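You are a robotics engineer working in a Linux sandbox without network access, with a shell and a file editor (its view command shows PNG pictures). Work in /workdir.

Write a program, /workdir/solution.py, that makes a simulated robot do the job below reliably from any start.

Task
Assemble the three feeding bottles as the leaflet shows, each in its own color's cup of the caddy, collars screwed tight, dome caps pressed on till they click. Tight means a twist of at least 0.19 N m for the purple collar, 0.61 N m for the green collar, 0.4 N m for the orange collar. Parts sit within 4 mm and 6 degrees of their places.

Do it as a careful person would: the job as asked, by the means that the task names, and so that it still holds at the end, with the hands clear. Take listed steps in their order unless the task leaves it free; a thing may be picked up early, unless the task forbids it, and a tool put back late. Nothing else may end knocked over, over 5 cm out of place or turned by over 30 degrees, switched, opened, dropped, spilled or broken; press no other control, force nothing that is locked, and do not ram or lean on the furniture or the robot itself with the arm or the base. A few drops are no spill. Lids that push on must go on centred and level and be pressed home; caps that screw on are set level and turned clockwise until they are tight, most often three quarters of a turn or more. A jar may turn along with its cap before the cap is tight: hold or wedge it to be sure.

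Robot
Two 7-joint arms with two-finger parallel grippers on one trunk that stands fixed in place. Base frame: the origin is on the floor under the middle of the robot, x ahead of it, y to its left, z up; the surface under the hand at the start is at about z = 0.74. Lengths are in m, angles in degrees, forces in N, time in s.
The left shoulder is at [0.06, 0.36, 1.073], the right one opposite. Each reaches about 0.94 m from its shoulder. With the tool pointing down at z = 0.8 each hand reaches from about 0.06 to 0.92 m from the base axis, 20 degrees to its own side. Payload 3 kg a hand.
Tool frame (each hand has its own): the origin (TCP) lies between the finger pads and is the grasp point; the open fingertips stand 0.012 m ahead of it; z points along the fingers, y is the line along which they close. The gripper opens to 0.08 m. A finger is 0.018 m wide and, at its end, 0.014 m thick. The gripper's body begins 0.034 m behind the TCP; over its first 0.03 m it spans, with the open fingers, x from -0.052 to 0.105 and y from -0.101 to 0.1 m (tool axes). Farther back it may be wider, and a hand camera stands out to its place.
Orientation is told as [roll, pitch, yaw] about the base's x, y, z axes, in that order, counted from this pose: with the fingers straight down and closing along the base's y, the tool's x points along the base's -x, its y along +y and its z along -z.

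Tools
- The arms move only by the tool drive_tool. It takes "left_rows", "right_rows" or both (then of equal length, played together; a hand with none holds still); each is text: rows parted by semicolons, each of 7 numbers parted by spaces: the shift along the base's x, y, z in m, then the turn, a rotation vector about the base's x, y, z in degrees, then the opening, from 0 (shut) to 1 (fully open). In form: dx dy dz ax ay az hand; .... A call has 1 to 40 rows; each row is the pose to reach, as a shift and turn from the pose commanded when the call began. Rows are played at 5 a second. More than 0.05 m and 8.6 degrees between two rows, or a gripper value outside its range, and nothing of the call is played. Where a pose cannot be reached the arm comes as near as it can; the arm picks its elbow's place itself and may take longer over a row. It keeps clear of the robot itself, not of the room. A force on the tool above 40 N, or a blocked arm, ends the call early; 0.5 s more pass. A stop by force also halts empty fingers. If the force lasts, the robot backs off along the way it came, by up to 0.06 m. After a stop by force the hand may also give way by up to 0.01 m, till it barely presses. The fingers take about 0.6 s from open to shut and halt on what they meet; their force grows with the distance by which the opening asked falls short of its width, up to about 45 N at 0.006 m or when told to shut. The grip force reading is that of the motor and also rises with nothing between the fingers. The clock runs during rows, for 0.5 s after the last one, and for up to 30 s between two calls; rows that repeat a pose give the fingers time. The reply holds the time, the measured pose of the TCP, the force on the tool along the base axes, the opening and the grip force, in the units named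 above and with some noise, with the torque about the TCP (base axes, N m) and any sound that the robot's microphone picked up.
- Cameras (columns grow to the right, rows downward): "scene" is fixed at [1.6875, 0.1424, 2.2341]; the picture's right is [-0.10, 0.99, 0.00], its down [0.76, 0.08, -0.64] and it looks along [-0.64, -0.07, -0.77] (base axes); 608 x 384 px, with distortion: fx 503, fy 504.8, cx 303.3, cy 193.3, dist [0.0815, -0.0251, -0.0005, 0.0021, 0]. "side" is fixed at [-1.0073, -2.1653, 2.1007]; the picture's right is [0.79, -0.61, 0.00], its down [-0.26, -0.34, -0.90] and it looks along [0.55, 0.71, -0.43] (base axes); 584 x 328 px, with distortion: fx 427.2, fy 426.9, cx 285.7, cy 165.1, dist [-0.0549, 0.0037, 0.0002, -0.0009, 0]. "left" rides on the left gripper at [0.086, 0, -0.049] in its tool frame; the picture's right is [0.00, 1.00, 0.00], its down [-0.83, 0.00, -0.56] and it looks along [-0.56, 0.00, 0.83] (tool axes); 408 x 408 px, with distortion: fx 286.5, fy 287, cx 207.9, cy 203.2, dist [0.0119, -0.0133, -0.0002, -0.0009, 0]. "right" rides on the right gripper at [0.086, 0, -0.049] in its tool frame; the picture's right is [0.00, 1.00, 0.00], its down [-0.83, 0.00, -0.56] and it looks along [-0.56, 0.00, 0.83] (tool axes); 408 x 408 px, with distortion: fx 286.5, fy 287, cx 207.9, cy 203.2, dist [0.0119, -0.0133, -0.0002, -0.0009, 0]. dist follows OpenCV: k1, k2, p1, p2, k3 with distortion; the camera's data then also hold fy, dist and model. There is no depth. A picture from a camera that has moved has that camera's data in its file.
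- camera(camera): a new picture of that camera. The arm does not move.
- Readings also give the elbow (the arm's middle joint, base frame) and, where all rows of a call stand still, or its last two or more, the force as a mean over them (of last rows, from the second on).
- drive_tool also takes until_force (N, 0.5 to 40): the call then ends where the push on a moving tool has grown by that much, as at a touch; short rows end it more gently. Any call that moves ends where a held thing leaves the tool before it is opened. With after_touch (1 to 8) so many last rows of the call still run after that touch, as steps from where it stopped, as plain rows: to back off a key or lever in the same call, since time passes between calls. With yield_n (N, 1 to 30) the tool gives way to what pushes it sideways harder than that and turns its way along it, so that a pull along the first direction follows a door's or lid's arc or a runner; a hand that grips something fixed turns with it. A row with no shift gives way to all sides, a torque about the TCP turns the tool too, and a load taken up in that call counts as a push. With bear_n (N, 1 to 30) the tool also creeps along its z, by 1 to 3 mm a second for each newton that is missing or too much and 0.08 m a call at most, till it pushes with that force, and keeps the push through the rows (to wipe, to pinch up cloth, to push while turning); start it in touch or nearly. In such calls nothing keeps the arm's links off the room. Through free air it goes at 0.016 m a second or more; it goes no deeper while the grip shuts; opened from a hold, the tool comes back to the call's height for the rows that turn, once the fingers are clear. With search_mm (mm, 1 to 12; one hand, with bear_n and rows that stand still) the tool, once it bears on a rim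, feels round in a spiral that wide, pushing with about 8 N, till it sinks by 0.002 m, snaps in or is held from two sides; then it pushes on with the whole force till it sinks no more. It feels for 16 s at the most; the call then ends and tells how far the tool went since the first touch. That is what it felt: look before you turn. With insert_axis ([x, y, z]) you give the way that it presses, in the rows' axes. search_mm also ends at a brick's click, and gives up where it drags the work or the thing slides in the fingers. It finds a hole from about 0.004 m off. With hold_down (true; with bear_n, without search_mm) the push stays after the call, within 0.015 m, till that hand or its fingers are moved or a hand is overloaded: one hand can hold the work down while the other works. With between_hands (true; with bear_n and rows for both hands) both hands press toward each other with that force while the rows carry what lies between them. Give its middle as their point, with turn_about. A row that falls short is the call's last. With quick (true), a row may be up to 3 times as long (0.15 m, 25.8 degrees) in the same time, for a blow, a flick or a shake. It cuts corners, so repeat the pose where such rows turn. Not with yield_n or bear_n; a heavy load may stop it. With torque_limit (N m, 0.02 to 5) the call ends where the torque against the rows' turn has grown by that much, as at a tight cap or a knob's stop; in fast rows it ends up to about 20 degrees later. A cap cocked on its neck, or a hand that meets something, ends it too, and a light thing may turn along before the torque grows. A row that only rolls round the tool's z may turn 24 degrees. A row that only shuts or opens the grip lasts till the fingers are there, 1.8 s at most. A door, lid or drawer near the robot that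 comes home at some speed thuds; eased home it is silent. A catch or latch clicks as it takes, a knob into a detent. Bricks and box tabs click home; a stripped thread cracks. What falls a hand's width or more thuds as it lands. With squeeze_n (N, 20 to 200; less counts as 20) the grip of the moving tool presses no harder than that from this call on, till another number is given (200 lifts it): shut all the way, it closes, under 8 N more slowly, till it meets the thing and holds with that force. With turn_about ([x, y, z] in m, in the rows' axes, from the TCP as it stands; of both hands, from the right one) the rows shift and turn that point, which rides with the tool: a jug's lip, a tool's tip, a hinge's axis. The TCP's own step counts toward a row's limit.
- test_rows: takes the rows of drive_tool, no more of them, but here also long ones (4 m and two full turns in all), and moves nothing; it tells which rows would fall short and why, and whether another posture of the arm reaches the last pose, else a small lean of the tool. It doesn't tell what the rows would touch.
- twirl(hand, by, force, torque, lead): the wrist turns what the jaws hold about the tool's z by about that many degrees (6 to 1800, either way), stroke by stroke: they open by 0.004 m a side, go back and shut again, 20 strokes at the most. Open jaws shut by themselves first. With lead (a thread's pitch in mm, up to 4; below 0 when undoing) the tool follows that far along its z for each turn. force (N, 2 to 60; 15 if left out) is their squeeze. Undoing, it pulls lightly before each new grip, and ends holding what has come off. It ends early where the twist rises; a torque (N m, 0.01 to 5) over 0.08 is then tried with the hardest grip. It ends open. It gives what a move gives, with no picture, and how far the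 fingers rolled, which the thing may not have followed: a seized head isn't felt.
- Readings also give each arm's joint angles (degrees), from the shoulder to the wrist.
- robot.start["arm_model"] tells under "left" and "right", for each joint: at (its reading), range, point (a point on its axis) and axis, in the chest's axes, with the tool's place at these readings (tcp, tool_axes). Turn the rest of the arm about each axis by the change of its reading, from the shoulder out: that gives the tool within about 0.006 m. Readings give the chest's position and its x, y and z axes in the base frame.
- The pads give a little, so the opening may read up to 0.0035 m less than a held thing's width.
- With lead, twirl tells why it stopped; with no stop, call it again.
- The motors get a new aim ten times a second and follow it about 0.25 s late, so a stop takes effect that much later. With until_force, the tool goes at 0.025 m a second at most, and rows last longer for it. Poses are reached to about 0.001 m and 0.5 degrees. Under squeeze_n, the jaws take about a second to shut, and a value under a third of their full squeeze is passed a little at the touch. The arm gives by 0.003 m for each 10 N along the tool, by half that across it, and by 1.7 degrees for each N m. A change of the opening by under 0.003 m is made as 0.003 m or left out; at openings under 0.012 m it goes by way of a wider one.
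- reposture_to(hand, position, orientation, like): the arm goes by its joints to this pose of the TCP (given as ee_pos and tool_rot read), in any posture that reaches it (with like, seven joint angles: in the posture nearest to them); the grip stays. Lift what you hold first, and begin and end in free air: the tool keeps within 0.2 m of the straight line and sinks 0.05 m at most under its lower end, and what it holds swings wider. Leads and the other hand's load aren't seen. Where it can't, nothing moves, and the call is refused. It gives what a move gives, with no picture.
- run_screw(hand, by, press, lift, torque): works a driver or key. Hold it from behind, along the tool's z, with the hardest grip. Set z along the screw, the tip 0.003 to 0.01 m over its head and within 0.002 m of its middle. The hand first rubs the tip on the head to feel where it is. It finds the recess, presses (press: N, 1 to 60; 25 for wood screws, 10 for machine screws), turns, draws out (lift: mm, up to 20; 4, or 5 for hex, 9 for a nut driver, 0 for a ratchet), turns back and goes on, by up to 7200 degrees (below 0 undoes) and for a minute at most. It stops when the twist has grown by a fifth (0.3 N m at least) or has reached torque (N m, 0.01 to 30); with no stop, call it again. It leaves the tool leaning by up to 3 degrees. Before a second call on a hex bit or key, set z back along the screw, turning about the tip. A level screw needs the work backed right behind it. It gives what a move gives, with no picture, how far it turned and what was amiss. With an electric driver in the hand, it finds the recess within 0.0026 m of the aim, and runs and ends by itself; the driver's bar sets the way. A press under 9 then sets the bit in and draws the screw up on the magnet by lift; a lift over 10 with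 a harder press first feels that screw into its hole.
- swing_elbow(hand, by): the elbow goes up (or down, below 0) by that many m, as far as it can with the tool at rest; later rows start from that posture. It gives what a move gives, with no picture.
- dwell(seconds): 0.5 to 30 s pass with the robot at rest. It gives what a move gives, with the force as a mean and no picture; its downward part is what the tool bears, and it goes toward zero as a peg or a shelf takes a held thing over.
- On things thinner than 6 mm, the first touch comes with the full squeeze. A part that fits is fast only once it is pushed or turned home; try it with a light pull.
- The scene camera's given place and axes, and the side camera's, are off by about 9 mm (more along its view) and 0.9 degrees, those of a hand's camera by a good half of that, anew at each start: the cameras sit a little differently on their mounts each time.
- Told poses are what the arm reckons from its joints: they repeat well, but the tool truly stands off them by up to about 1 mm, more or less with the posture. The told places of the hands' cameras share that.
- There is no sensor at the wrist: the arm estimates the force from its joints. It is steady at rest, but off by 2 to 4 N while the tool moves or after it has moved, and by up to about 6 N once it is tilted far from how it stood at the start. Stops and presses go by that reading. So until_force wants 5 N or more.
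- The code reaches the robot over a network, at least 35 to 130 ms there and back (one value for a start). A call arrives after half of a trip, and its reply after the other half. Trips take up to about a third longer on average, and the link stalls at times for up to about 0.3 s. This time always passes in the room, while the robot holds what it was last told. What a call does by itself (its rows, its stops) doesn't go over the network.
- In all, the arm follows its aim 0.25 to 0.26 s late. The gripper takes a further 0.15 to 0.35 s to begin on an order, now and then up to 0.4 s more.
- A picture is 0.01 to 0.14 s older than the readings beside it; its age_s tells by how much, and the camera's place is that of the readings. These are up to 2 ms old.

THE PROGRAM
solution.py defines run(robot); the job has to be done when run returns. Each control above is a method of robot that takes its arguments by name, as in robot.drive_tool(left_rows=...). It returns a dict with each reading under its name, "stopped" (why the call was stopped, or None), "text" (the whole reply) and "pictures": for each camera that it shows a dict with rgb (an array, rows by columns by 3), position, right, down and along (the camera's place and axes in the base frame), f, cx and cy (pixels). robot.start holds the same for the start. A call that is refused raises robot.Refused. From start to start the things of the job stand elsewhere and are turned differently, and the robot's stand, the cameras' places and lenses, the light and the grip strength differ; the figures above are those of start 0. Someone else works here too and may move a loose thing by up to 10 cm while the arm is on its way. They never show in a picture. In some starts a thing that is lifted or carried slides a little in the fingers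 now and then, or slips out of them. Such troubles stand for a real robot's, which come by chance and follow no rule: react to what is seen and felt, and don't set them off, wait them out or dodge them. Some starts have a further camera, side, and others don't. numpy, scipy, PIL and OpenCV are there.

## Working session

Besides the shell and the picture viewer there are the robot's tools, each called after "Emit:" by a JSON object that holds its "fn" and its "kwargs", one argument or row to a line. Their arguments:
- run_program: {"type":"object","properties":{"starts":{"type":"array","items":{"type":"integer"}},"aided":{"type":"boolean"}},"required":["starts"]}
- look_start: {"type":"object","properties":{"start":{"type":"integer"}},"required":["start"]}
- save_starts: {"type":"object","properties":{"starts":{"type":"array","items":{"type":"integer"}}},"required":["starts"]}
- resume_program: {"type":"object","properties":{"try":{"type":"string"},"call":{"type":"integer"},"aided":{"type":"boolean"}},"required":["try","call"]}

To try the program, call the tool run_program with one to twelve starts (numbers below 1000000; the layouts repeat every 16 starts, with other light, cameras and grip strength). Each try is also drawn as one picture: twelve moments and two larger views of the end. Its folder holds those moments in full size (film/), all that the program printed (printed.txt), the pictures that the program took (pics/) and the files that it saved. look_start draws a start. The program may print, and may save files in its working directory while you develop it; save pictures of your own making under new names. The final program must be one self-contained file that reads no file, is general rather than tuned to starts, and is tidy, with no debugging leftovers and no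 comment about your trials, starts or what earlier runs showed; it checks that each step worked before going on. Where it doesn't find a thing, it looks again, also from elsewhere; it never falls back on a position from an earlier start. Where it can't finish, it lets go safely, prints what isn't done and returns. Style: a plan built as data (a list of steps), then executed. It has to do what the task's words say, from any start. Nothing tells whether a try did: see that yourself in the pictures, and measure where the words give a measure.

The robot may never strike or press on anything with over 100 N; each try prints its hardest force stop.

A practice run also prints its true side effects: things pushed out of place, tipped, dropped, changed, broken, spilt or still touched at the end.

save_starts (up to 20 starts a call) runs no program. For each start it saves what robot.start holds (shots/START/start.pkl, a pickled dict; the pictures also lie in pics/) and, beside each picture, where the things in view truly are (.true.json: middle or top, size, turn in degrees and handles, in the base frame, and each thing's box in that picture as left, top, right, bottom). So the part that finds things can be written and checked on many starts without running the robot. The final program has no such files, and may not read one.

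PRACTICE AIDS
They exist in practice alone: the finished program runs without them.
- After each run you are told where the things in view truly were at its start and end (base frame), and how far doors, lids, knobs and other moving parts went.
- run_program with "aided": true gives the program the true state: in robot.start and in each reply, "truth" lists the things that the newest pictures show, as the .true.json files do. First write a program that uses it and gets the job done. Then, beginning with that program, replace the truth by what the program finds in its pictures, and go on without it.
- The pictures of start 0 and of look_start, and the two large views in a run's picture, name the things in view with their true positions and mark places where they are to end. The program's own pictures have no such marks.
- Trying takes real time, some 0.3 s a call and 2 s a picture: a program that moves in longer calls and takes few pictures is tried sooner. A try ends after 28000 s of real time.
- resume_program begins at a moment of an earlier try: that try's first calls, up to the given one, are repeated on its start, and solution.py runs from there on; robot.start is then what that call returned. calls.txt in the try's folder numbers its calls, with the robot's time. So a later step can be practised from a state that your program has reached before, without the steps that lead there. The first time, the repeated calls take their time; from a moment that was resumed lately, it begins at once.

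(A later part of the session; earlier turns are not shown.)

```bash
cd /workdir/dev/src; cat 40_find.py 50_space.py
```

```text
# ------------------------------------------------------------------ finding the things

AREA = np.array([[0.20, -0.80], [1.12, 0.80]])
GOOD_FIT, FAIR_FIT = 0.45, 0.3
PALE_BELOW = {'purple': 0.46, 'green': 0.46, 'orange': 0.65}


def spots(view, colour, known=()):
    """The middles of the patches of a colour that are about the size of a part."""
    mask = (view.tint[colour] > 0.5).astype(np.uint8)
    mask[view.cover(thing for thing in known if thing.colour == colour) > 0] = 0
    mask = cv2.morphologyEx(mask, cv2.MORPH_OPEN, np.ones((2, 2), np.uint8))
    _, _, stats, middles = cv2.connectedComponentsWithStats(mask)
    for area, pixel in zip(stats[1:, cv2.CC_STAT_AREA], middles[1:]):
        point = view.on_level(pixel, TABLE + 0.02)
        size = math.sqrt(area) * ((point - view.eye) @ view.axes[2]) / view.focal[0]
        if 0.018 < size < 0.10 and np.all((point[:2] > AREA[0]) & (point[:2] < AREA[1])):
            yield pixel


def on_table(view, thing):
    """The share of a thing's outline that has the table beside it."""
    _, pixels, normals = view.edges(thing)
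    return float(np.mean(sample(view.table, pixels + 4.0 * normals))) if len(pixels) else 0.0


def right_shade(view, thing):
    """Near 1 if a collar looks deep in colour, or a dome or nipple pale; else less."""
    _, pixels, _ = view.edges(thing)
    inner = (pixels + view.project(thing.middle)) / 2
    inner = inner[sample(view.tint[thing.colour], inner) > 0.4]
    if thing.kind not in ('nipple', 'collar', 'dome') or thing.fallen or len(inner) == 0:
        return 1.0
    excess = np.median(sample(view.saturation, inner)) - PALE_BELOW[thing.colour]
    return float(1.0 - 0.4 * ramp(-excess if thing.kind == 'collar' else excess, -0.02, 0.06))


def standing_at(view, pixel, kind, colour):
    """The upright thing that would show the middle of its colour at this pixel."""
    thing, = posed(kind, colour, np.zeros(3), (0,))
    middle = view.on_level(pixel, thing.middle[2])
    if thing.shape.sleeve:
        middle += 0.02 * heading(bearing(middle - view.eye))
    thing.base = thing.base + middle - thing.middle
    return thing


def sightings(thing, views, span, others=()):
    """The thing as each view that shows enough of it places it, with that view."""
    found = []
    for view in views:
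        if len(view.edges(thing, others)[0]) >= 0.5 * max(len(thing.outline(view.eye)[0]), 50):
            seen = thing.copy()
            fit([seen], [view], shifting(seen, span), others, rounds=2)
            seen.score *= right_shade(view, seen)
            found.append((seen, view))
    return found


def apart(one, other):
    return np.linalg.norm((one.middle - other.middle)[:2])


def near_any(point, others, within):
    return any(np.linalg.norm((point - other)[:2]) < within for other in others)


def confirm(thing, views, span, others=()):
    """Place and score a thing by all the views that show it."""
    seen = [copy for copy, _ in sightings(thing, views, span, others)]
    scores = sorted((copy.score for copy in seen), reverse=True)[:max(2, math.ceil(0.7 * len(seen)))]
    thing.score = (sum(scores) + 0.15) / (len(scores) + 0.5)
    if seen:
        weights = np.array([max(copy.score, 0.01) ** 4 for copy in seen])
        middle = np.average([copy.middle for copy in seen], axis=0, weights=weights)
        thing.base = thing.base + middle - thing.middle
    return thing


def candidates(views, wanted):
    """Upright things of the wanted sorts, the best supported first."""
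    guesses = []
    for view, (kind, colour) in itertools.product(views, sorted(set(wanted))):
        for pixel in spots(view, colour):
            guess = standing_at(view, pixel, kind, colour)
            fit([guess], [view], sliding(0.014), rounds=1)
            guess.score *= right_shade(view, guess)
            if guess.score > GOOD_FIT and (kind == 'cup' or on_table(view, guess) > 0.2):
                guesses.append(guess)
    found = []
    for guess in sorted(guesses, key=lambda thing: -thing.score):
        if not any(thing.sort == guess.sort and apart(thing, guess) < 0.02 for thing in found):
            found.append(confirm(guess, views, 0.02))
    return sorted(found, key=lambda thing: -thing.score)


def traces(views, colour, known, ground):
    """Points where the views agree on colour that no known thing explains, the surest first."""
    heights = np.arange(0.01, 0.16, 0.01)
    points = (ground.cells[ground.top][:, None] + np.outer(heights, UP)).reshape(-1, 3)
    points = points[ground.distance(points) > 0.01]
    votes = 3.0 * (TABLE - points[:, 2])
    for view in views:
        pixels = view.project(points)
        alike = view.cover(thing for thing in known if thing.colour == colour)
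        tint = sample(view.tint[colour] * (alike == 0), pixels) > 0.4
        behind = points + (points - view.eye) * (points[:, 2:] - TABLE) / (view.eye[2] - points[:, 2:])
        votes += view.shows(pixels) * np.where(tint, 0.2 + 0.8 * ground.holds(behind),
                                               sample(view.cover(known), pixels) - 1.0)
    while votes.max() > 0.8:
        away = np.linalg.norm(points - points[votes.argmax()], axis=1)
        yield points[(away < 0.05) & (votes > 0.65 * votes.max())].mean(axis=0)
        votes[away < 0.06] = 0.0


def ends(thing):
    """The thing, and a bottle also the other way round in its sleeve, unless in the table."""
    flipped = Thing(*thing.sort, thing.at(2 * thing.shape.middle), -thing.axis, thing.score)
    return [option for option in (thing, flipped)[:2 if thing.shape.sleeve else 1]
            if option.bounds[0] > TABLE - 0.006]


def how_it_lies(kind, colour, points, views, others):
    """The part near one of the points in the attitude that explains the views best."""
    def best_of(leans, resting, freedoms, first=()):
        options = [*first, *(option for point in points
                             for option in posed(kind, colour, point, leans, resting))]
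        for span, turn, keep in ((0.016, 0.0, 8), (0.008, 16.0, 3), (0.003, 5.0, 1)):
            for option in options:
                fit([option], views, freedoms(option, span, turn), others, rounds=2)
                option.score *= bool(ends(option)) or (0.0 if turn else 0.7)
            options = sorted(options, key=lambda option: -option.score)[:keep]
        return options[0]

    def floating(thing, span, turn):
        return ([Freedom(way, span) for way in np.eye(3)]
                + [Freedom(way, turn, thing.middle) for way in crosswise(thing.axis) if turn])

    sleeve = KINDS[kind].sleeve
    best = best_of((0, *KINDS[kind].leans), True, lambda thing, span, turn: shifting(thing, span))
    if best.score < 0.75:
        leans = (0, 20, 40, 65, 90) if sleeve else range(0, 181, 30)
        propped = best_of(leans, False, floating, [best.copy()])
        if propped.score > best.score + 0.08:
            best = propped
    return max(ends(best) or [best], key=lambda thing: neck_contrast(thing, views) if sleeve else 0)


def neck_contrast(bottle, views):
    """How plainly the views show the sides of a bottle's shoulder and neck."""
    radii, heights = np.array(bottle.shape.profile).T
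    levels = np.linspace(0.086, 0.104, 10)
    middles, radii = bottle.base + np.outer(levels, bottle.axis), np.interp(levels, heights, radii)
    steps = []
    for view, side in itertools.product(views, (-1, 1)):
        across = side * unit(np.cross(bottle.axis, middles - view.eye))
        inner, outer = (view.project(middles + (radii[:, None] + by) * across) for by in (-0.003, 0.003))
        change = [sample(view.rgb[..., k], inner) - sample(view.rgb[..., k], outer) for k in range(3)]
        steps += list(np.linalg.norm(change, axis=0)[view.shows(inner) & view.shows(outer)])
    return np.median(steps or [0.0])


def pick_cups(found):
    """The three cups in a row that the candidates support best, or None."""
    cups = [[thing for thing in found if thing.sort == ('cup', colour)] for colour in COLOURS]
    rows = [row for row in itertools.product(*cups)
            if abs(apart(row[0], row[2]) - 2 * CUP_PITCH) < 0.02
            and np.linalg.norm(row[0].base + row[2].base - 2 * row[1].base) < 0.03]
    return list(max(rows, key=lambda row: sum(cup.score for cup in row))) if rows else None


def line_up(cups):
    """Put the cups exactly in a row, at their true distance."""
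    middle = np.mean([cup.base for cup in cups], axis=0)
    along = unit(cups[2].base - cups[0].base)
    for k, cup in enumerate(cups):
        cup.base = middle + (k - 1) * CUP_PITCH * along


def pick_parts(found, wanted, taken):
    """The best candidates for the wanted sorts, one to a place, and the sorts that are left."""
    wanted, picked = list(wanted), []
    for thing in found:
        if (thing.sort in wanted and thing.score > GOOD_FIT
                and all(apart(thing, other) > 0.035 for other in [*picked, *taken])):
            wanted.remove(thing.sort)
            picked.append(thing)
    return picked, wanted


def calibrate(arms, views, things):
    """Find how each camera sits on its hand, so that all views agree on the things' places."""
    for span in (0.018, 0.005):
        rays = [(k, view, unit(view.axes @ (seen.middle - view.eye)))
                for k, thing in enumerate(things)
                for seen, view in sightings(thing, views, span, things[:k] + things[k + 1:])
                if seen.score > 0.55]
        middles = np.array([thing.middle for thing in things])

        def unpack(values):
            shifts = np.pad(values[6 * len(arms):].reshape(-1, 2), ((0, 0), (0, 1)))
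            return dict(zip(arms, values[:6 * len(arms)].reshape(-1, 6))), shifts

        def misses(values):
            mounts, shifts = unpack(values)
            frames = {view: view.mounted(mounts[view.arm]) for view in views}
            errors = [values[:6 * len(arms)] / 0.012, shifts.ravel() / 0.05]
            for k, view, ray in rays:
                local = frames[view][1] @ (middles[k] + shifts[k] - frames[view][0])
                errors.append((local - ray * (local @ ray))[:2] / (0.002 * local[2]))
            return np.hstack(errors)

        first = np.hstack([arm.mount for arm in arms] + [np.zeros(2 * len(things))])
        mounts, shifts = unpack(least_squares(misses, first, loss='soft_l1', x_scale=0.01,
                                              max_nfev=25).x)
        for arm in arms:
            arm.mount = mounts[arm]
        for thing, shift in zip(things, shifts):
            thing.base = thing.base + shift
        for view in views:
            view.remount()


# --------------------------------------------------------------------- room to move in

CAMERA = np.array([0.086, 0.0, -0.049])
CELL = 0.01
PLATE = np.array([0.13, 0.043])
LEAFLET_SLOPE, LEAFLET_HEIGHT = 2.0, 0.28
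TURNING_PITCHES = (-30.0, -25.0, -15.0, 0.0, 15.0, 30.0, 40.0, 45.0, 50.0, 55.0)


def slab(xs, ys, zs):
    """Points all over a level rectangle at the first z, and round its edge at the others."""
    x, y = np.meshgrid(*(np.linspace(*ends, math.ceil(np.ptp(ends) / 0.012) + 1)
                         for ends in (xs, ys)))
    edge = np.isin(x, xs) | np.isin(y, ys)
    return np.vstack([np.stack([x, y, np.full_like(x, z)], axis=-1)[edge | (z == zs[0])]
                      for z in zs])


PALM = np.vstack([slab((-0.032, 0.032), (-0.102, 0.102), (-0.034, -0.06, -0.09)),
                  slab((-0.053, -0.032), (-0.022, 0.022), (-0.034, -0.06, -0.09)),
                  slab((0.032, 0.106), (-0.024, 0.024), (-0.034, -0.055, -0.08))])
FINGER = np.array([(x, y, z) for x in (-0.01, 0.0, 0.01)
                   for z, inner, outer in ((0.012, 0.0, 0.015), (0.003, 0.0, 0.015),
                                           (-0.006, 0.0, 0.016), (-0.02, 0.008, 0.024),
                                           (-0.034, 0.012, 0.029))
                   for y in (inner, (inner + outer) / 2, outer)])


def hand_points(width):
    finger = FINGER + [0.0, width / 2, 0.0]
    return np.vstack([finger, finger * [1, -1, 1], PALM])


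def arm_balls(arm, pose, width):
    """Middles and radii of balls that cover the hand, the wrist and the forearm."""
    hand = hand_points(width)
    column = np.outer([0.13, 0.17, WRIST_BACK], [0.0, 0.0, -1.0])
    wrist = arm.wrist(pose)
    forearm = wrist + np.outer(np.arange(0.0, 0.3, 0.04), unit(arm.shoulder - wrist))
    middles = np.vstack([pose[:3] + np.vstack([hand, column]) @ tool_axes(*pose[3:]).T, forearm])
    return middles, np.where(np.arange(len(middles)) < len(hand), 0.0, 0.056)


def hand_depth(pitch):
    """How far the hand reaches below the TCP."""
    return -np.min(hand_points(0.0) @ tool_axes(0.0, pitch)[2])


def as_carried(load, pitch):
    """A held thing as it stands to the TCP at this pitch and no yaw."""
    (thing, offset, axis), axes = load, tool_axes(0.0, pitch)
    return Thing(thing.kind, thing.colour, axes @ offset, axes @ axis)


def upright_pitch(load):
    pitch = math.degrees(math.atan2(load[2][0], -load[2][2]))
    return 0.0 if abs(pitch) < 2.0 else pitch


def best_release(load):
    """The lean left, the pitch and the TCP's height for putting a load down most upright."""
    options = []
    for pitch in (np.clip(upright_pitch(load), -65.0, 65.0), *np.arange(-65.0, 66.0, 2.5)):
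        thing = as_carried(load, pitch)
        height = -thing.bounds[0]
        fall = max(0.0, hand_depth(pitch) + 0.002 - height) if abs(pitch) > 20.0 else 0.0
        if fall < 0.005:
            topples = thing.shape.sleeve and thing.lean > 6.0
            cost = 90.0 + abs(thing.lean - 90.0) if topples else thing.lean
            options.append((cost + 700.0 * fall, pitch, height + fall))
    return min(options)


@functools.lru_cache(maxsize=None)
def turning_grips(kind, lean, z):
    """Costs and poses for taking a part that leans toward x from its base over the origin.

    The cheapest come first: those after which it can be put down most nearly upright.
    """
    thing, options = Thing(kind, None, z * UP, tool_axes(0.0, lean) @ -UP), []
    shape, inverted = thing.shape, lean > 160.0
    if inverted:
        grips = [(0.012, skew) for skew in range(0, 180, 15)]
    else:
        heights = (shape.grip, 0.07, 0.05, 0.03, 0.012) if shape.sleeve else (shape.grip,)
        grips = list(itertools.product(heights, (0, -15, 15, -30, 30)))
        grips += [] if shape.sleeve else [(shape.middle, 90)]
    for (height, skew), side, pitch in itertools.product(grips, (0, 180), TURNING_PITCHES):
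        point = thing.at(height) - 0.004 * heading(side + skew) * inverted
        lift = max(0.0, TABLE + hand_depth(pitch) + 0.003 - point[2])
        pose = pose_at(point, point[2] + lift, side + skew, pitch)
        axes = tool_axes(*pose[3:])
        if lift <= 0.007 and np.min(thing.distance(pose[:3] + PALM @ axes.T)) >= 0.003:
            left, last, _ = best_release((thing, (thing.base - pose[:3]) @ axes, thing.axis @ axes))
            cost = left + 500.0 * lift + (pitch ** 2 + last ** 2) / 500.0
            options.append((cost + abs(skew) / 2 * (not inverted), pose))
    return sorted(options, key=lambda option: option[0])


def plate_distance(cups, points):
    along = unit(cups[2].base - cups[0].base)
    local = np.abs((points - cups[1].base) @ np.array([along, np.cross(UP, along)]).T) - PLATE
    gaps = np.concatenate([local, points[..., 2:] - cups[1].base[2]], axis=-1)
    return np.linalg.norm(np.maximum(gaps, 0.0), axis=-1) + np.minimum(gaps.max(axis=-1), 0.0)


class Ground:
    """Where the table is, and where the leaflet's stand begins, as the views show it."""

    def __init__(self, views, cups, things):
        self.xs, self.ys = (np.arange(low, high, CELL) for low, high in AREA.T)
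        self.cells = np.stack(np.meshgrid(self.xs, self.ys, [TABLE], indexing='ij'), -1)[:, :, 0]
        self.top = plate_distance(cups, self.cells) < 0.012
        for view in views:
            pixels = view.project(self.cells)
            self.top |= view.shows(pixels) & (sample(view.table, pixels) > 0.5)
        for thing in things:
            self.top |= thing.distance(self.cells) < 0.012
        self.top = cv2.morphologyEx(self.top.astype(np.uint8), cv2.MORPH_CLOSE, np.ones((5, 5))) > 0
        covered = sum(np.pad(self.top, ((0, 14), (0, 0)))[k:k + len(self.xs)] for k in range(14)) == 0
        covered[self.xs < 0.6], covered[-1] = False, True
        foot = self.xs[covered.argmax(axis=0)] - CELL / 2
        self.foot = np.min([np.roll(foot, k) for k in (-1, 0, 1)], axis=0)

    def distance(self, points):
        """How far each point is from the table and the leaflet."""
        height = points[..., 2] - TABLE
        ahead = np.interp(points[..., 1], self.ys, self.foot) - points[..., 0]
        leaflet = np.maximum(0.9 * (ahead + height / LEAFLET_SLOPE), height - LEAFLET_HEIGHT)
        return np.minimum(leaflet, height + 0.008)

    def holds(self, points):
        """Whether there is table under each point."""
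        return sample(self.top.T.astype(float), (points[..., :2] - AREA[0]) / CELL) > 0.9

    def open_to(self, eye, point):
        """Whether the table lies all round the point, with the leaflet not before it."""
        around = point + 0.03 * np.array([heading(way) for way in range(0, 360, 45)])
        ray = np.linspace(point + 0.02 * UP, eye, 40)
        return self.holds(around).all() and np.min(self.distance(ray)) > 0.02

    def inland(self):
        """Points of the table away from its edges and the leaflet, and how far from them."""
        depth = CELL * cv2.distanceTransform(np.pad(self.top, 1).astype(np.uint8), cv2.DIST_L2, 3)
        depth = depth[1:-1:2, 1:-1:2]
        return self.cells[::2, ::2][depth > 0.065], depth[depth > 0.065]
```

```bash
cd /workdir/dev/src; sed -n 1,480p 60_job.py
```

```text
# ----------------------------------------------------------------------------- the job

TIGHT = {'purple': 0.19, 'green': 0.61, 'orange': 0.40}
TIGHT_MARGIN = 0.35
THREAD_PITCH = 0.0035
THREAD_RISE = 0.0055          # how much higher a collar lies before it is screwed down
COLLAR_GRIP_Z = TABLE + 0.1255
GENTLE, FIRM = 20, 200
NUDGES = ((0.0018, 0), (0.0018, 60), (0.0018, -60), (0.0034, 0), (0.0018, 120), (0.0018, -120),
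          (0.0018, 180))
SURVEY = ((0.40, 0.33, 1.14, 0.0), (0.62, 0.30, 1.12, -90.0), (0.62, 0.18, 1.12, 80.0))
SECOND_SURVEY = ((0.42, 0.26, 1.12, 75.0), (0.58, 0.22, 1.10, 0.0), (0.76, 0.36, 1.08, -130.0),
                 (0.42, 0.40, 1.12, -90.0))
CLOSE_LOOK_Z = TABLE + 0.15
PARK = (0.35, 0.50, 1.10, 0.0)
PARK_JOINTS = np.array([-26.0, -43.0, 0.0, 153.0, 0.0, 70.0, -26.0])
STATION = (0.52, 0.05, 1.10, 0.0)


def mirrored(arm, place):
    """A place given for the left arm, as a pose of this arm."""
    x, y, z, yaw = place
    return pose_at((x, arm.sign * y), z, arm.sign * yaw)


class Job:
    """What is known of the things on the table, and the steps that assemble them."""

    def __init__(self, robot):
        self.robot = robot
        self.mover = Mover(robot)
        self.arms = self.mover.arms
        self.cups, self.loose, self.ground, self.views = None, [], None, []
        self.done = set()         # the steps that hold, as (action, arguments...)
        self.failed = []          # grasps that came to nothing
        self.surprises = []       # points where a view has differed from what was known
        self.strangers = []       # what may stand there, until everything is looked for anew
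        self.last_seen = {}       # where a part of each colour was last lost
        self.empty = {colour: [] for colour in COLOURS}     # where one was looked for in vain
        self.stacks = {colour: {} for colour in COLOURS}
        self.missing = [seated(kind, colour, UP).sort for kind in PARTS for colour in COLOURS]

    # ---- what is where

    def cup(self, colour):
        return self.cups[COLOURS.index(colour)]

    def on_caddy(self):
        return self.cups + [thing for stack in self.stacks.values() for thing in stack.values()]

    def things(self, but=()):
        return [thing for thing in self.on_caddy() + self.loose + self.strangers if thing not in but]

    def lose(self, thing):
        self.loose.remove(thing)
        self.missing.append(thing.sort)
        self.last_seen[thing.colour] = [np.array([*thing.middle[:2], TABLE + 0.03])]

    def gap(self, points, but=(), things=None):
        """How far each point is from everything but the named things."""
        middle, span = points.mean(axis=0), np.linalg.norm(np.ptp(points, axis=0))
        near = [thing for thing in (self.things(but) if things is None else things)
                if np.linalg.norm(thing.middle - middle) < span + 0.1]
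        return np.min([self.ground.distance(points), plate_distance(self.cups, points) + 0.002,
                       *(thing.distance(points) for thing in near)], axis=0)

    def clearance(self, arm, pose, width, but=(), things=None):
        middles, radii = arm_balls(arm, pose, width)
        return float(np.min(self.gap(middles, but, things) - radii))

    def allowed(self, arm, pose):
        """Within the arm's reach, and well away from the other arm at rest."""
        rest = mirrored(self.mover.other(arm), PARK)
        return arm.reaches(pose) and np.linalg.norm((pose - rest)[:2]) > 0.30

    # ---- looking

    def look(self, arm):
        self.carry(arm)
        return View(self.robot.camera(camera=arm.side)['pictures'][arm.side], arm)

    def differences(self, view):
        """Points where the view lacks a known part, or shows one that is not known."""
        things = self.things()
        for thing in self.loose:
            _, pixels, normals = view.edges(thing, things)
            end_on = thing.shape.sleeve and abs(unit(view.eye - thing.middle) @ thing.axis) > 0.9
            if (not end_on and len(pixels) > 0.5 * max(len(thing.outline(view.eye)[0]), 50)
                    and np.mean(sample(view.tint[thing.colour], pixels - 4.0 * normals)) < 0.1):
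                yield thing.middle
        for colour in COLOURS:
            for pixel in spots(view, colour, things):
                if self.ground.open_to(view.eye, view.on_level(pixel, TABLE)):
                    yield view.on_level(pixel, TABLE + 0.03)

    def expect_no_change(self, view):
        points = [point for point in self.differences(view)
                  if not near_any(point, self.surprises, 0.03)]
        self.surprises += points
        self.strangers += [Thing('bottle', 'green', np.array([*point[:2], TABLE])) for point in points]
        if points:
            raise Setback('something on the table has been moved')

    def look_round(self, places):
        """Views of the whole table from both hands, which end parked."""
        views = []
        for arm in self.arms:
            self.rise(arm, 1.08)
        for place in places:
            self.mover.move_all({arm: mirrored(arm, place) for arm in self.arms}, hold=1)
            views += [self.look(arm) for arm in self.arms]
        self.mover.move_all({arm: mirrored(arm, PARK) for arm in self.arms})
        for arm in self.arms:
            self.park(arm)
        return views

    def look_about(self, arm, point, z):
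        """Views of what is at a point, from three sides."""
        pose, views = arm.drawn_in(pose_at(point, z, 0.0)), []
        while self.ground.distance(pose[:3]) < 0.115:
            pose[0] -= 0.01
        yaws = arm.azimuth(pose) + arm.sign * np.array([-25.0, -130.0, 80.0])
        self.travel(arm, pose_at(pose, z, yaws[0]))
        for yaw in yaws:
            self.mover.spin(arm, yaw, hold=3)
            views.append(self.look(arm))
        return views

    def survey(self):
        """Find the caddy, the parts and the free table."""
        views = []
        for places in (SURVEY, SECOND_SURVEY):
            views += self.look_round(places)
            found = candidates(views, self.missing + [('cup', colour) for colour in COLOURS])
            cups = pick_cups(found)
            parts, missing = pick_parts(found, self.missing, cups or [])
            if cups and not missing:
                break
        if not cups:
            raise Setback('the caddy is not to be seen')
        calibrate(self.arms, views, cups + parts)
        line_up(cups)
        self.cups, self.loose, self.missing, self.views = cups, parts, missing, views
        self.ground = Ground(views, cups, parts)

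    def align_cameras(self):
        """Calibrate both cameras with views from as low as the hands may go."""
        views = list(self.views)
        for arm in self.arms:
            def cost(thing):
                pose = pose_at(thing.base, CLOSE_LOOK_Z, 0.0)
                return (abs(arm.slack(pose) - 0.15) - 0.3 * (thing.kind == 'bottle')
                        + (arm.slack(pose) < 0.03 or not self.allowed(arm, pose))
                        + (self.ground.distance(pose[:3]) < 0.13))

            views += self.look_about(arm, min(self.things(), key=cost).base, CLOSE_LOOK_Z)
        calibrate(self.arms, views, self.things())
        line_up(self.cups)
        for view in views[len(self.views):]:
            self.expect_no_change(view)

    def take_stock(self):
        """Look for everything anew, and closely at each part that is not where it was."""
        views, self.strangers = [], []
        for places in (SURVEY, SECOND_SURVEY):
            views += self.look_round(places)
            caddy = self.find_caddy(views)
            for thing in list(self.loose):
                if not self.still_there(thing, views, GOOD_FIT + 0.1):
                    self.lose(thing)
            for colour, stack in self.stacks.items():
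                while (caddy and 0 < len(stack) < 3
                       and not self.still_there(stack[PARTS[len(stack) - 1]], views, FAIR_FIT)):
                    kind, thing = stack.popitem()
                    self.missing.append(thing.sort)
                    self.done.discard(('seat', kind, colour))
            for colour in COLOURS:
                self.search(views, colour)
            if caddy and not self.missing:
                return
        if not caddy:
            raise Setback('the caddy is not to be seen')

    def still_there(self, thing, views, least):
        seen = confirm(thing.copy(), views, 0.01, self.things([thing]))
        return seen.score >= least and apart(seen, thing) < 0.006

    def lacks(self, colour):
        return sorted({kind for kind, tint in self.missing if tint == colour})

    def search(self, views, colour):
        """Examine the traces of a colour, and where it was lost, till no part of it is missing."""
        tried, misses = [], 0
        while self.lacks(colour) and misses < 3:
            points = list(itertools.islice(traces(views, colour, self.things(), self.ground), 8))
            points[1:1] = self.last_seen.get(colour, [])
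            points = [point for point in points if not near_any(point, tried, 0.04)]
            if not points:
                return
            tried.append(min(points, key=lambda point: near_any(point, self.empty[colour], 0.04)))
            if not self.examine(tried[-1], colour):
                self.empty[colour].append(tried[-1])
                misses += 1

    def examine(self, point, colour):
        """Look closely near a point for a missing part of this colour. True if one is there."""
        z = max(self.cruise(self.arms[0]), point[2] + 0.135)

        def ease(arm):
            pose = pose_at(point, z, arm.azimuth(point))
            return arm.slack(pose) + self.allowed(arm, arm.drawn_in(pose))

        views = self.look_about(max(self.arms, key=ease), point, z)
        known = self.things()
        points = [trace for trace in traces(views, colour, known, self.ground)
                  if np.linalg.norm(trace - point) < 0.12][:2] + [point]
        points += [seated(kind, colour, cup.base).middle for cup in self.cups
                   for kind in PARTS[len(self.stacks[cup.colour]):][:1]
                   if near_any(point, [cup.middle], 0.08)]
        found = []
        for starts in (points[:1], points[1:]):
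            if starts and not any(thing.score > 0.7 for thing in found):
                found += [how_it_lies(kind, colour, starts, views, known) for kind in self.lacks(colour)]
        best = max(found, key=lambda thing: thing.score)
        if best.score >= GOOD_FIT:
            self.missing.remove(best.sort)
            self.loose.append(best)
        return best.score >= GOOD_FIT

    def find_again(self, thing):
        """See how a thing has come to lie."""
        self.lose(thing)
        if not self.examine(thing.middle, thing.colour) or self.loose[-1].sort != thing.sort:
            raise Setback(f'the {thing} has rolled away')
        thing.take_place_of(self.loose.pop())
        self.loose.append(thing)

    def caddy_freedoms(self, span, turn, colour='green'):
        return sliding(span) + [Freedom(UP, turn, self.cup(colour).base)]

    def fit_caddy(self, views, span, turn, colour='green', others=()):
        """Copies of what stands on the caddy, moved as one to where the views show them."""
        copies = [thing.copy() for thing in self.on_caddy()]
        shown = [thing for thing in copies if thing.kind in ('cup', 'bottle')]
        fit(shown, views, self.caddy_freedoms(span, turn, colour), [*copies, *others],
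            riders=copies)
        return copies

    def find_caddy(self, views):
        """The cups, after looking for the caddy near where it was; None if it isn't seen."""
        best = self.fit_caddy(views, 0.006, 3.0, others=self.loose)
        if best[0].score < GOOD_FIT:
            homes = [thing.copy() for thing in self.on_caddy()]
            for view, cup in itertools.product(views, homes[:3]):
                level = TABLE + (0.045 if self.stacks[cup.colour] else 0.025)
                for pixel in spots(view, cup.colour):
                    way = (view.on_level(pixel, level) - cup.base) * [1, 1, 0]
                    if np.linalg.norm(way) < 0.15:
                        for thing, home in zip(self.on_caddy(), homes):
                            thing.base = home.base + way
                        trial = self.fit_caddy(views, 0.025, 25.0, cup.colour)
                        best = max(best, trial, key=lambda copies: copies[0].score)
            if best[0].score < GOOD_FIT:
                best = homes
                best[0].score = 0.0
        for thing, copy in zip(self.on_caddy(), best):
            thing.take_place_of(copy)
        return self.cups if best[0].score >= GOOD_FIT else None

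    def sight(self, view, thing, span):
        """Update a thing's place from a view; False if it isn't there."""
        seen = thing.copy()
        if fit([seen], [view], sliding(span), self.things([thing])) < FAIR_FIT:
            return False
        thing.take_place_of(seen)
        return True

    # ---- moving

    def carry(self, arm):
        """Bring the place of what the arm holds up to date."""
        for thing, base, axis in arm.load:
            thing.base, thing.axis = arm.pos + arm.axes @ base, arm.axes @ axis
            thing.pinch = arm.axes[:, 1] if len(arm.load) == 1 else None

    def hold(self, arm, things):
        arm.load = [(thing, (thing.base - arm.pos) @ arm.axes, thing.axis @ arm.axes)
                    for thing in things]

    def held(self, arm):
        self.carry(arm)
        return [thing for thing, _, _ in arm.load]

    def cruise(self, arm, pitch=0.0):
        """The lowest height at which hand and load pass over everything, on to this pitch."""
        tops = [thing.bounds[1] for thing in self.things(self.held(arm))]
        hang = max(max(0.02, hand_depth(turn), *(-as_carried(load, turn).bounds[0] for load in arm.load))
                   for turn in np.linspace(arm.pose[4], pitch, 5))
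        return max(tops + [TABLE + 0.106]) + hang + 0.022

    def rise(self, arm, z):
        """Go straight up, and toward the shoulder only where the arm's length demands it."""
        goal = pose_at(arm.pos, z, *arm.pose[3:])
        if goal[2] > arm.pos[2] + 0.002:
            upright = arm.pose.copy()
            while upright[2] < z and arm.slack(raised(upright, 0.005)) > -0.003:
                upright[2] += 0.005
            if arm.pos[2] + 0.004 < upright[2] < z:
                self.mover.move(arm, upright)
            self.mover.move(arm, arm.drawn_in(goal) if upright[2] < z else goal)

    def park(self, arm):
        """Bring the arm to its rest; by its joints if the straight way fails it high up."""
        rest = mirrored(arm, PARK)
        if np.linalg.norm(arm.pos - rest[:3]) > 0.01:
            try:
                self.rise(arm, self.cruise(arm) + 0.03)
                self.mover.raise_elbow(arm)
                self.cross(arm, rest)
            except Setback:
                if arm.pos[2] < self.cruise(arm) - 0.03:
                    raise
        self.mover.reposture(arm, rest, PARK_JOINTS * [arm.sign, 1, 1, 1, 1, 1, arm.sign])

    def cross(self, arm, goal):
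        """Go straight to a goal high up, or round the leaflet if that is in the way."""
        arm.rebase()
        if any(self.clearance(arm, pose, JAW_SPAN, things=[]) < 0.0
               for pose in arm.line(goal, 0.02, 10.0)):
            corner = max(arm.aim, goal, key=lambda pose: pose[0]).copy()
            ys = np.linspace(arm.aim[1], goal[1], 30)
            corner[0] = min(corner[0], np.min(np.interp(ys, self.ground.ys, self.ground.foot)) - 0.04)
            self.mover.cross(arm, corner)
        self.mover.cross(arm, goal)

    def travel(self, arm, goal):
        """Park the other arm, then go up, across and down to the goal."""
        self.park(self.mover.other(arm))
        height = self.cruise(arm, goal[4])
        self.rise(arm, height)
        self.mover.raise_elbow(arm)
        above = arm.drawn_in(pose_at(goal, max(height, goal[2]), *goal[3:]))
        self.cross(arm, above)
        if np.linalg.norm((above - goal)[:3]) > 0.001:
            self.mover.move(arm, goal, hold=1)

    def lower(self, arm, goal, force=6.0):
        """Go down to the goal, or till the hand feels something. True if it did."""
        arm.rebase()
        stop = self.mover.push(arm, goal, until_force=force)
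        if stop and 'as much as was asked' not in stop:
            raise Setback(stop)
        return bool(stop)

    def come_over(self, arm, pose):
        self.travel(arm, arm.drawn_in(pose_at(pose, self.cruise(arm, pose[4]), *pose[3:])))

    def descend(self, arm, goal):
        """Go down between the things, so gently that the hand stops at what it meets."""
        if self.lower(arm, goal, force=10.0):
            raise Setback('the hand has met something')

    # ---- choosing how to take hold

    def grip_pose(self, thing, yaw, pitch):
        pose = pose_at(thing.at(thing.shape.grip), thing.at(thing.shape.grip)[2], yaw, pitch)
        return raised(pose, 0.005 * abs(math.sin(math.radians(pitch))))

    def width(self, thing, pose):
        """The width of the thing between the fingers at this pose."""
        if abs(thing.axis @ tool_axes(*pose[3:])[:, 1]) > 0.8:
            return thing.shape.height
        return thing.shape.width_at(thing.split(pose[:3])[1])

    def opening(self, thing, pose):
        least = 2 * thing.shape.radius + 0.010 if thing.fallen else 0.0
        return float(np.clip(self.width(thing, pose) + 0.016, least, JAW_SPAN))

    def failures(self, pose):
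        """How often a grasp much like this one has come to nothing."""
        return sum(np.all(np.abs(pose - other) < [0.02, 0.02, 0.02, 25.0, 6.0]) for other in self.failed)

    def good_yaws(self, arm, pose_for, width, target, but, things=None):
        """Costs and poses for the yaws that will do, first the roomy, clear-sighted and near."""
        options = []
        for yaw in arm.azimuth(target.base) + arm.sign * np.arange(-220.0, 151.0, 10.0):
            pose = pose_for(yaw)
            if not self.allowed(arm, pose):
                continue
            room = self.clearance(arm, pose, width, but, things)
            if room < 0.003:
                continue
            eye = pose[:3] + 0.04 * UP + tool_axes(*pose[3:]) @ CAMERA
            line = eye + np.outer(np.linspace(0.0, 0.75, 10), target.middle - eye)
            view = np.min(self.gap(line, but, things))
            cost = (3.0 * max(0.0, 1 - room / 0.015) + max(0.0, 1 - view / 0.025)
                    + abs(yaw - arm.azimuth(pose)) / 200.0 + 2.0 * self.failures(pose))
            options.append((cost, pose))
        return sorted(options, key=lambda option: option[0])

    def grasp(self, arm, thing, pitches=(0.0,), things=None):
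        """The cost and pose of this arm's best grasp of an upright thing, or None."""
        width = thing.shape.width_at(thing.shape.grip) + 0.016
        options = [(cost + abs(pitch) / 12.0, pose) for pitch in pitches
                   for cost, pose in self.good_yaws(arm, lambda yaw: self.grip_pose(thing, yaw, pitch),
                                                    width, thing, [thing], things)]
        return min(options, key=lambda option: option[0], default=None)

    def any_grasp(self, thing, things=None):
        """The arm and the pose for taking a thing, with the tool leaning if need be, or None."""
        if thing.fallen:
            return self.turning_grasp(thing, things)
        for pitches in ((0.0,), (-12.0, 12.0, -22.0, 22.0), (-28.0, 30.0, 38.0, 46.0, 54.0)):
            options = [(option[0] - arm.slack(option[1]), arm, option[1]) for arm in self.arms
                       if (option := self.grasp(arm, thing, pitches, things))]
            if options:
                return min(options, key=lambda option: option[0])[1:]
        return None

    def turning_grasp(self, thing, things, excess=math.inf):
        """The arm and the pose from which a fallen thing can be put down most upright, or None.

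        Its cost may exceed that of the best grip on an empty table by the excess at most.
        """
        grips = turning_grips(thing.kind, round(thing.lean), round(thing.base[2], 3))
        way, best, bound = bearing(thing.axis), None, grips[0][0] + excess if grips else 0.0
        for (cost, grip), arm in itertools.product(grips, self.arms):
            if cost > bound:
                break
            point = thing.base + grip[0] * heading(way) + grip[1] * heading(way + 90.0)
            easy = np.mean(arm.yaws(point))
            pose = pose_at(point, grip[2], nearest_turn(way + grip[3], easy), grip[4])
            if self.allowed(arm, pose):
                room = self.clearance(arm, pose, self.opening(thing, pose), [thing], things)
                cost += (15.0 * max(0.0, 1 - room / 0.01) + 30.0 * self.failures(pose)
                         + abs(pose[3] - easy) / 20.0)
                if room > 0.002 and cost < bound:
                    best, bound = (arm, pose), cost
        return best

    def serving(self, point):
        """The arms that can work upright over a cup at this point, the nearer first."""
        poses = [pose_at(point, TABLE + z, 0.0) for z in (0.105, 0.185)]
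        arms = [arm for arm in self.arms if all(self.allowed(arm, pose) for pose in poses)]
        return sorted(arms, key=lambda arm: -arm.slack(poses[0]))

    # ---- taking and putting down

    def take(self, arm, thing, pose, squeeze=GENTLE):
        """Go to a thing, look at it from high and from low, and shut the fingers on it."""
        if arm.load:
            raise Setback(f'the {arm.side} hand is not free')
        arm.opening = self.opening(thing, pose) / JAW_SPAN
        planned, plan, over = thing.base, pose, thing.bounds[1] + 0.03 - pose[2]
        self.failed.append(plan)
        self.come_over(arm, pose)
        for span in (0.012, 0.006):
            view = self.look(arm)
            seen = self.sight(view, thing, span)
            self.expect_no_change(view)
            if np.linalg.norm(thing.base - planned) > 0.008 or not (seen or span > 0.01):
                raise Setback(f'the {thing} is not where it was')
            pose = plan + [*(thing.base - planned), 0.0, 0.0]
            if span > 0.01:
                self.descend(arm, raised(pose, over))
            self.mover.settle(arm, raised(pose, over))
        if self.lower(arm, pose) and arm.pos[2] > pose[2] + 0.003:
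            raise Setback(f'the fingers met something on their way to the {thing}')
        self.shut(arm, thing, squeeze)
        skew = thing.axis @ arm.axes[:, 1]
        if thing.fallen and abs(skew) < 0.8:
            height = thing.split(arm.pos)[1]
            point, thing.axis = thing.at(height), unit(thing.axis - skew * arm.axes[:, 1])
            thing.base = point - height * thing.axis
        self.hold(arm, [thing])
        self.failed.pop()

    def shut(self, arm, thing, squeeze):
        width = self.width(thing, arm.pose) * (1.0 - thing.shape.give)
```

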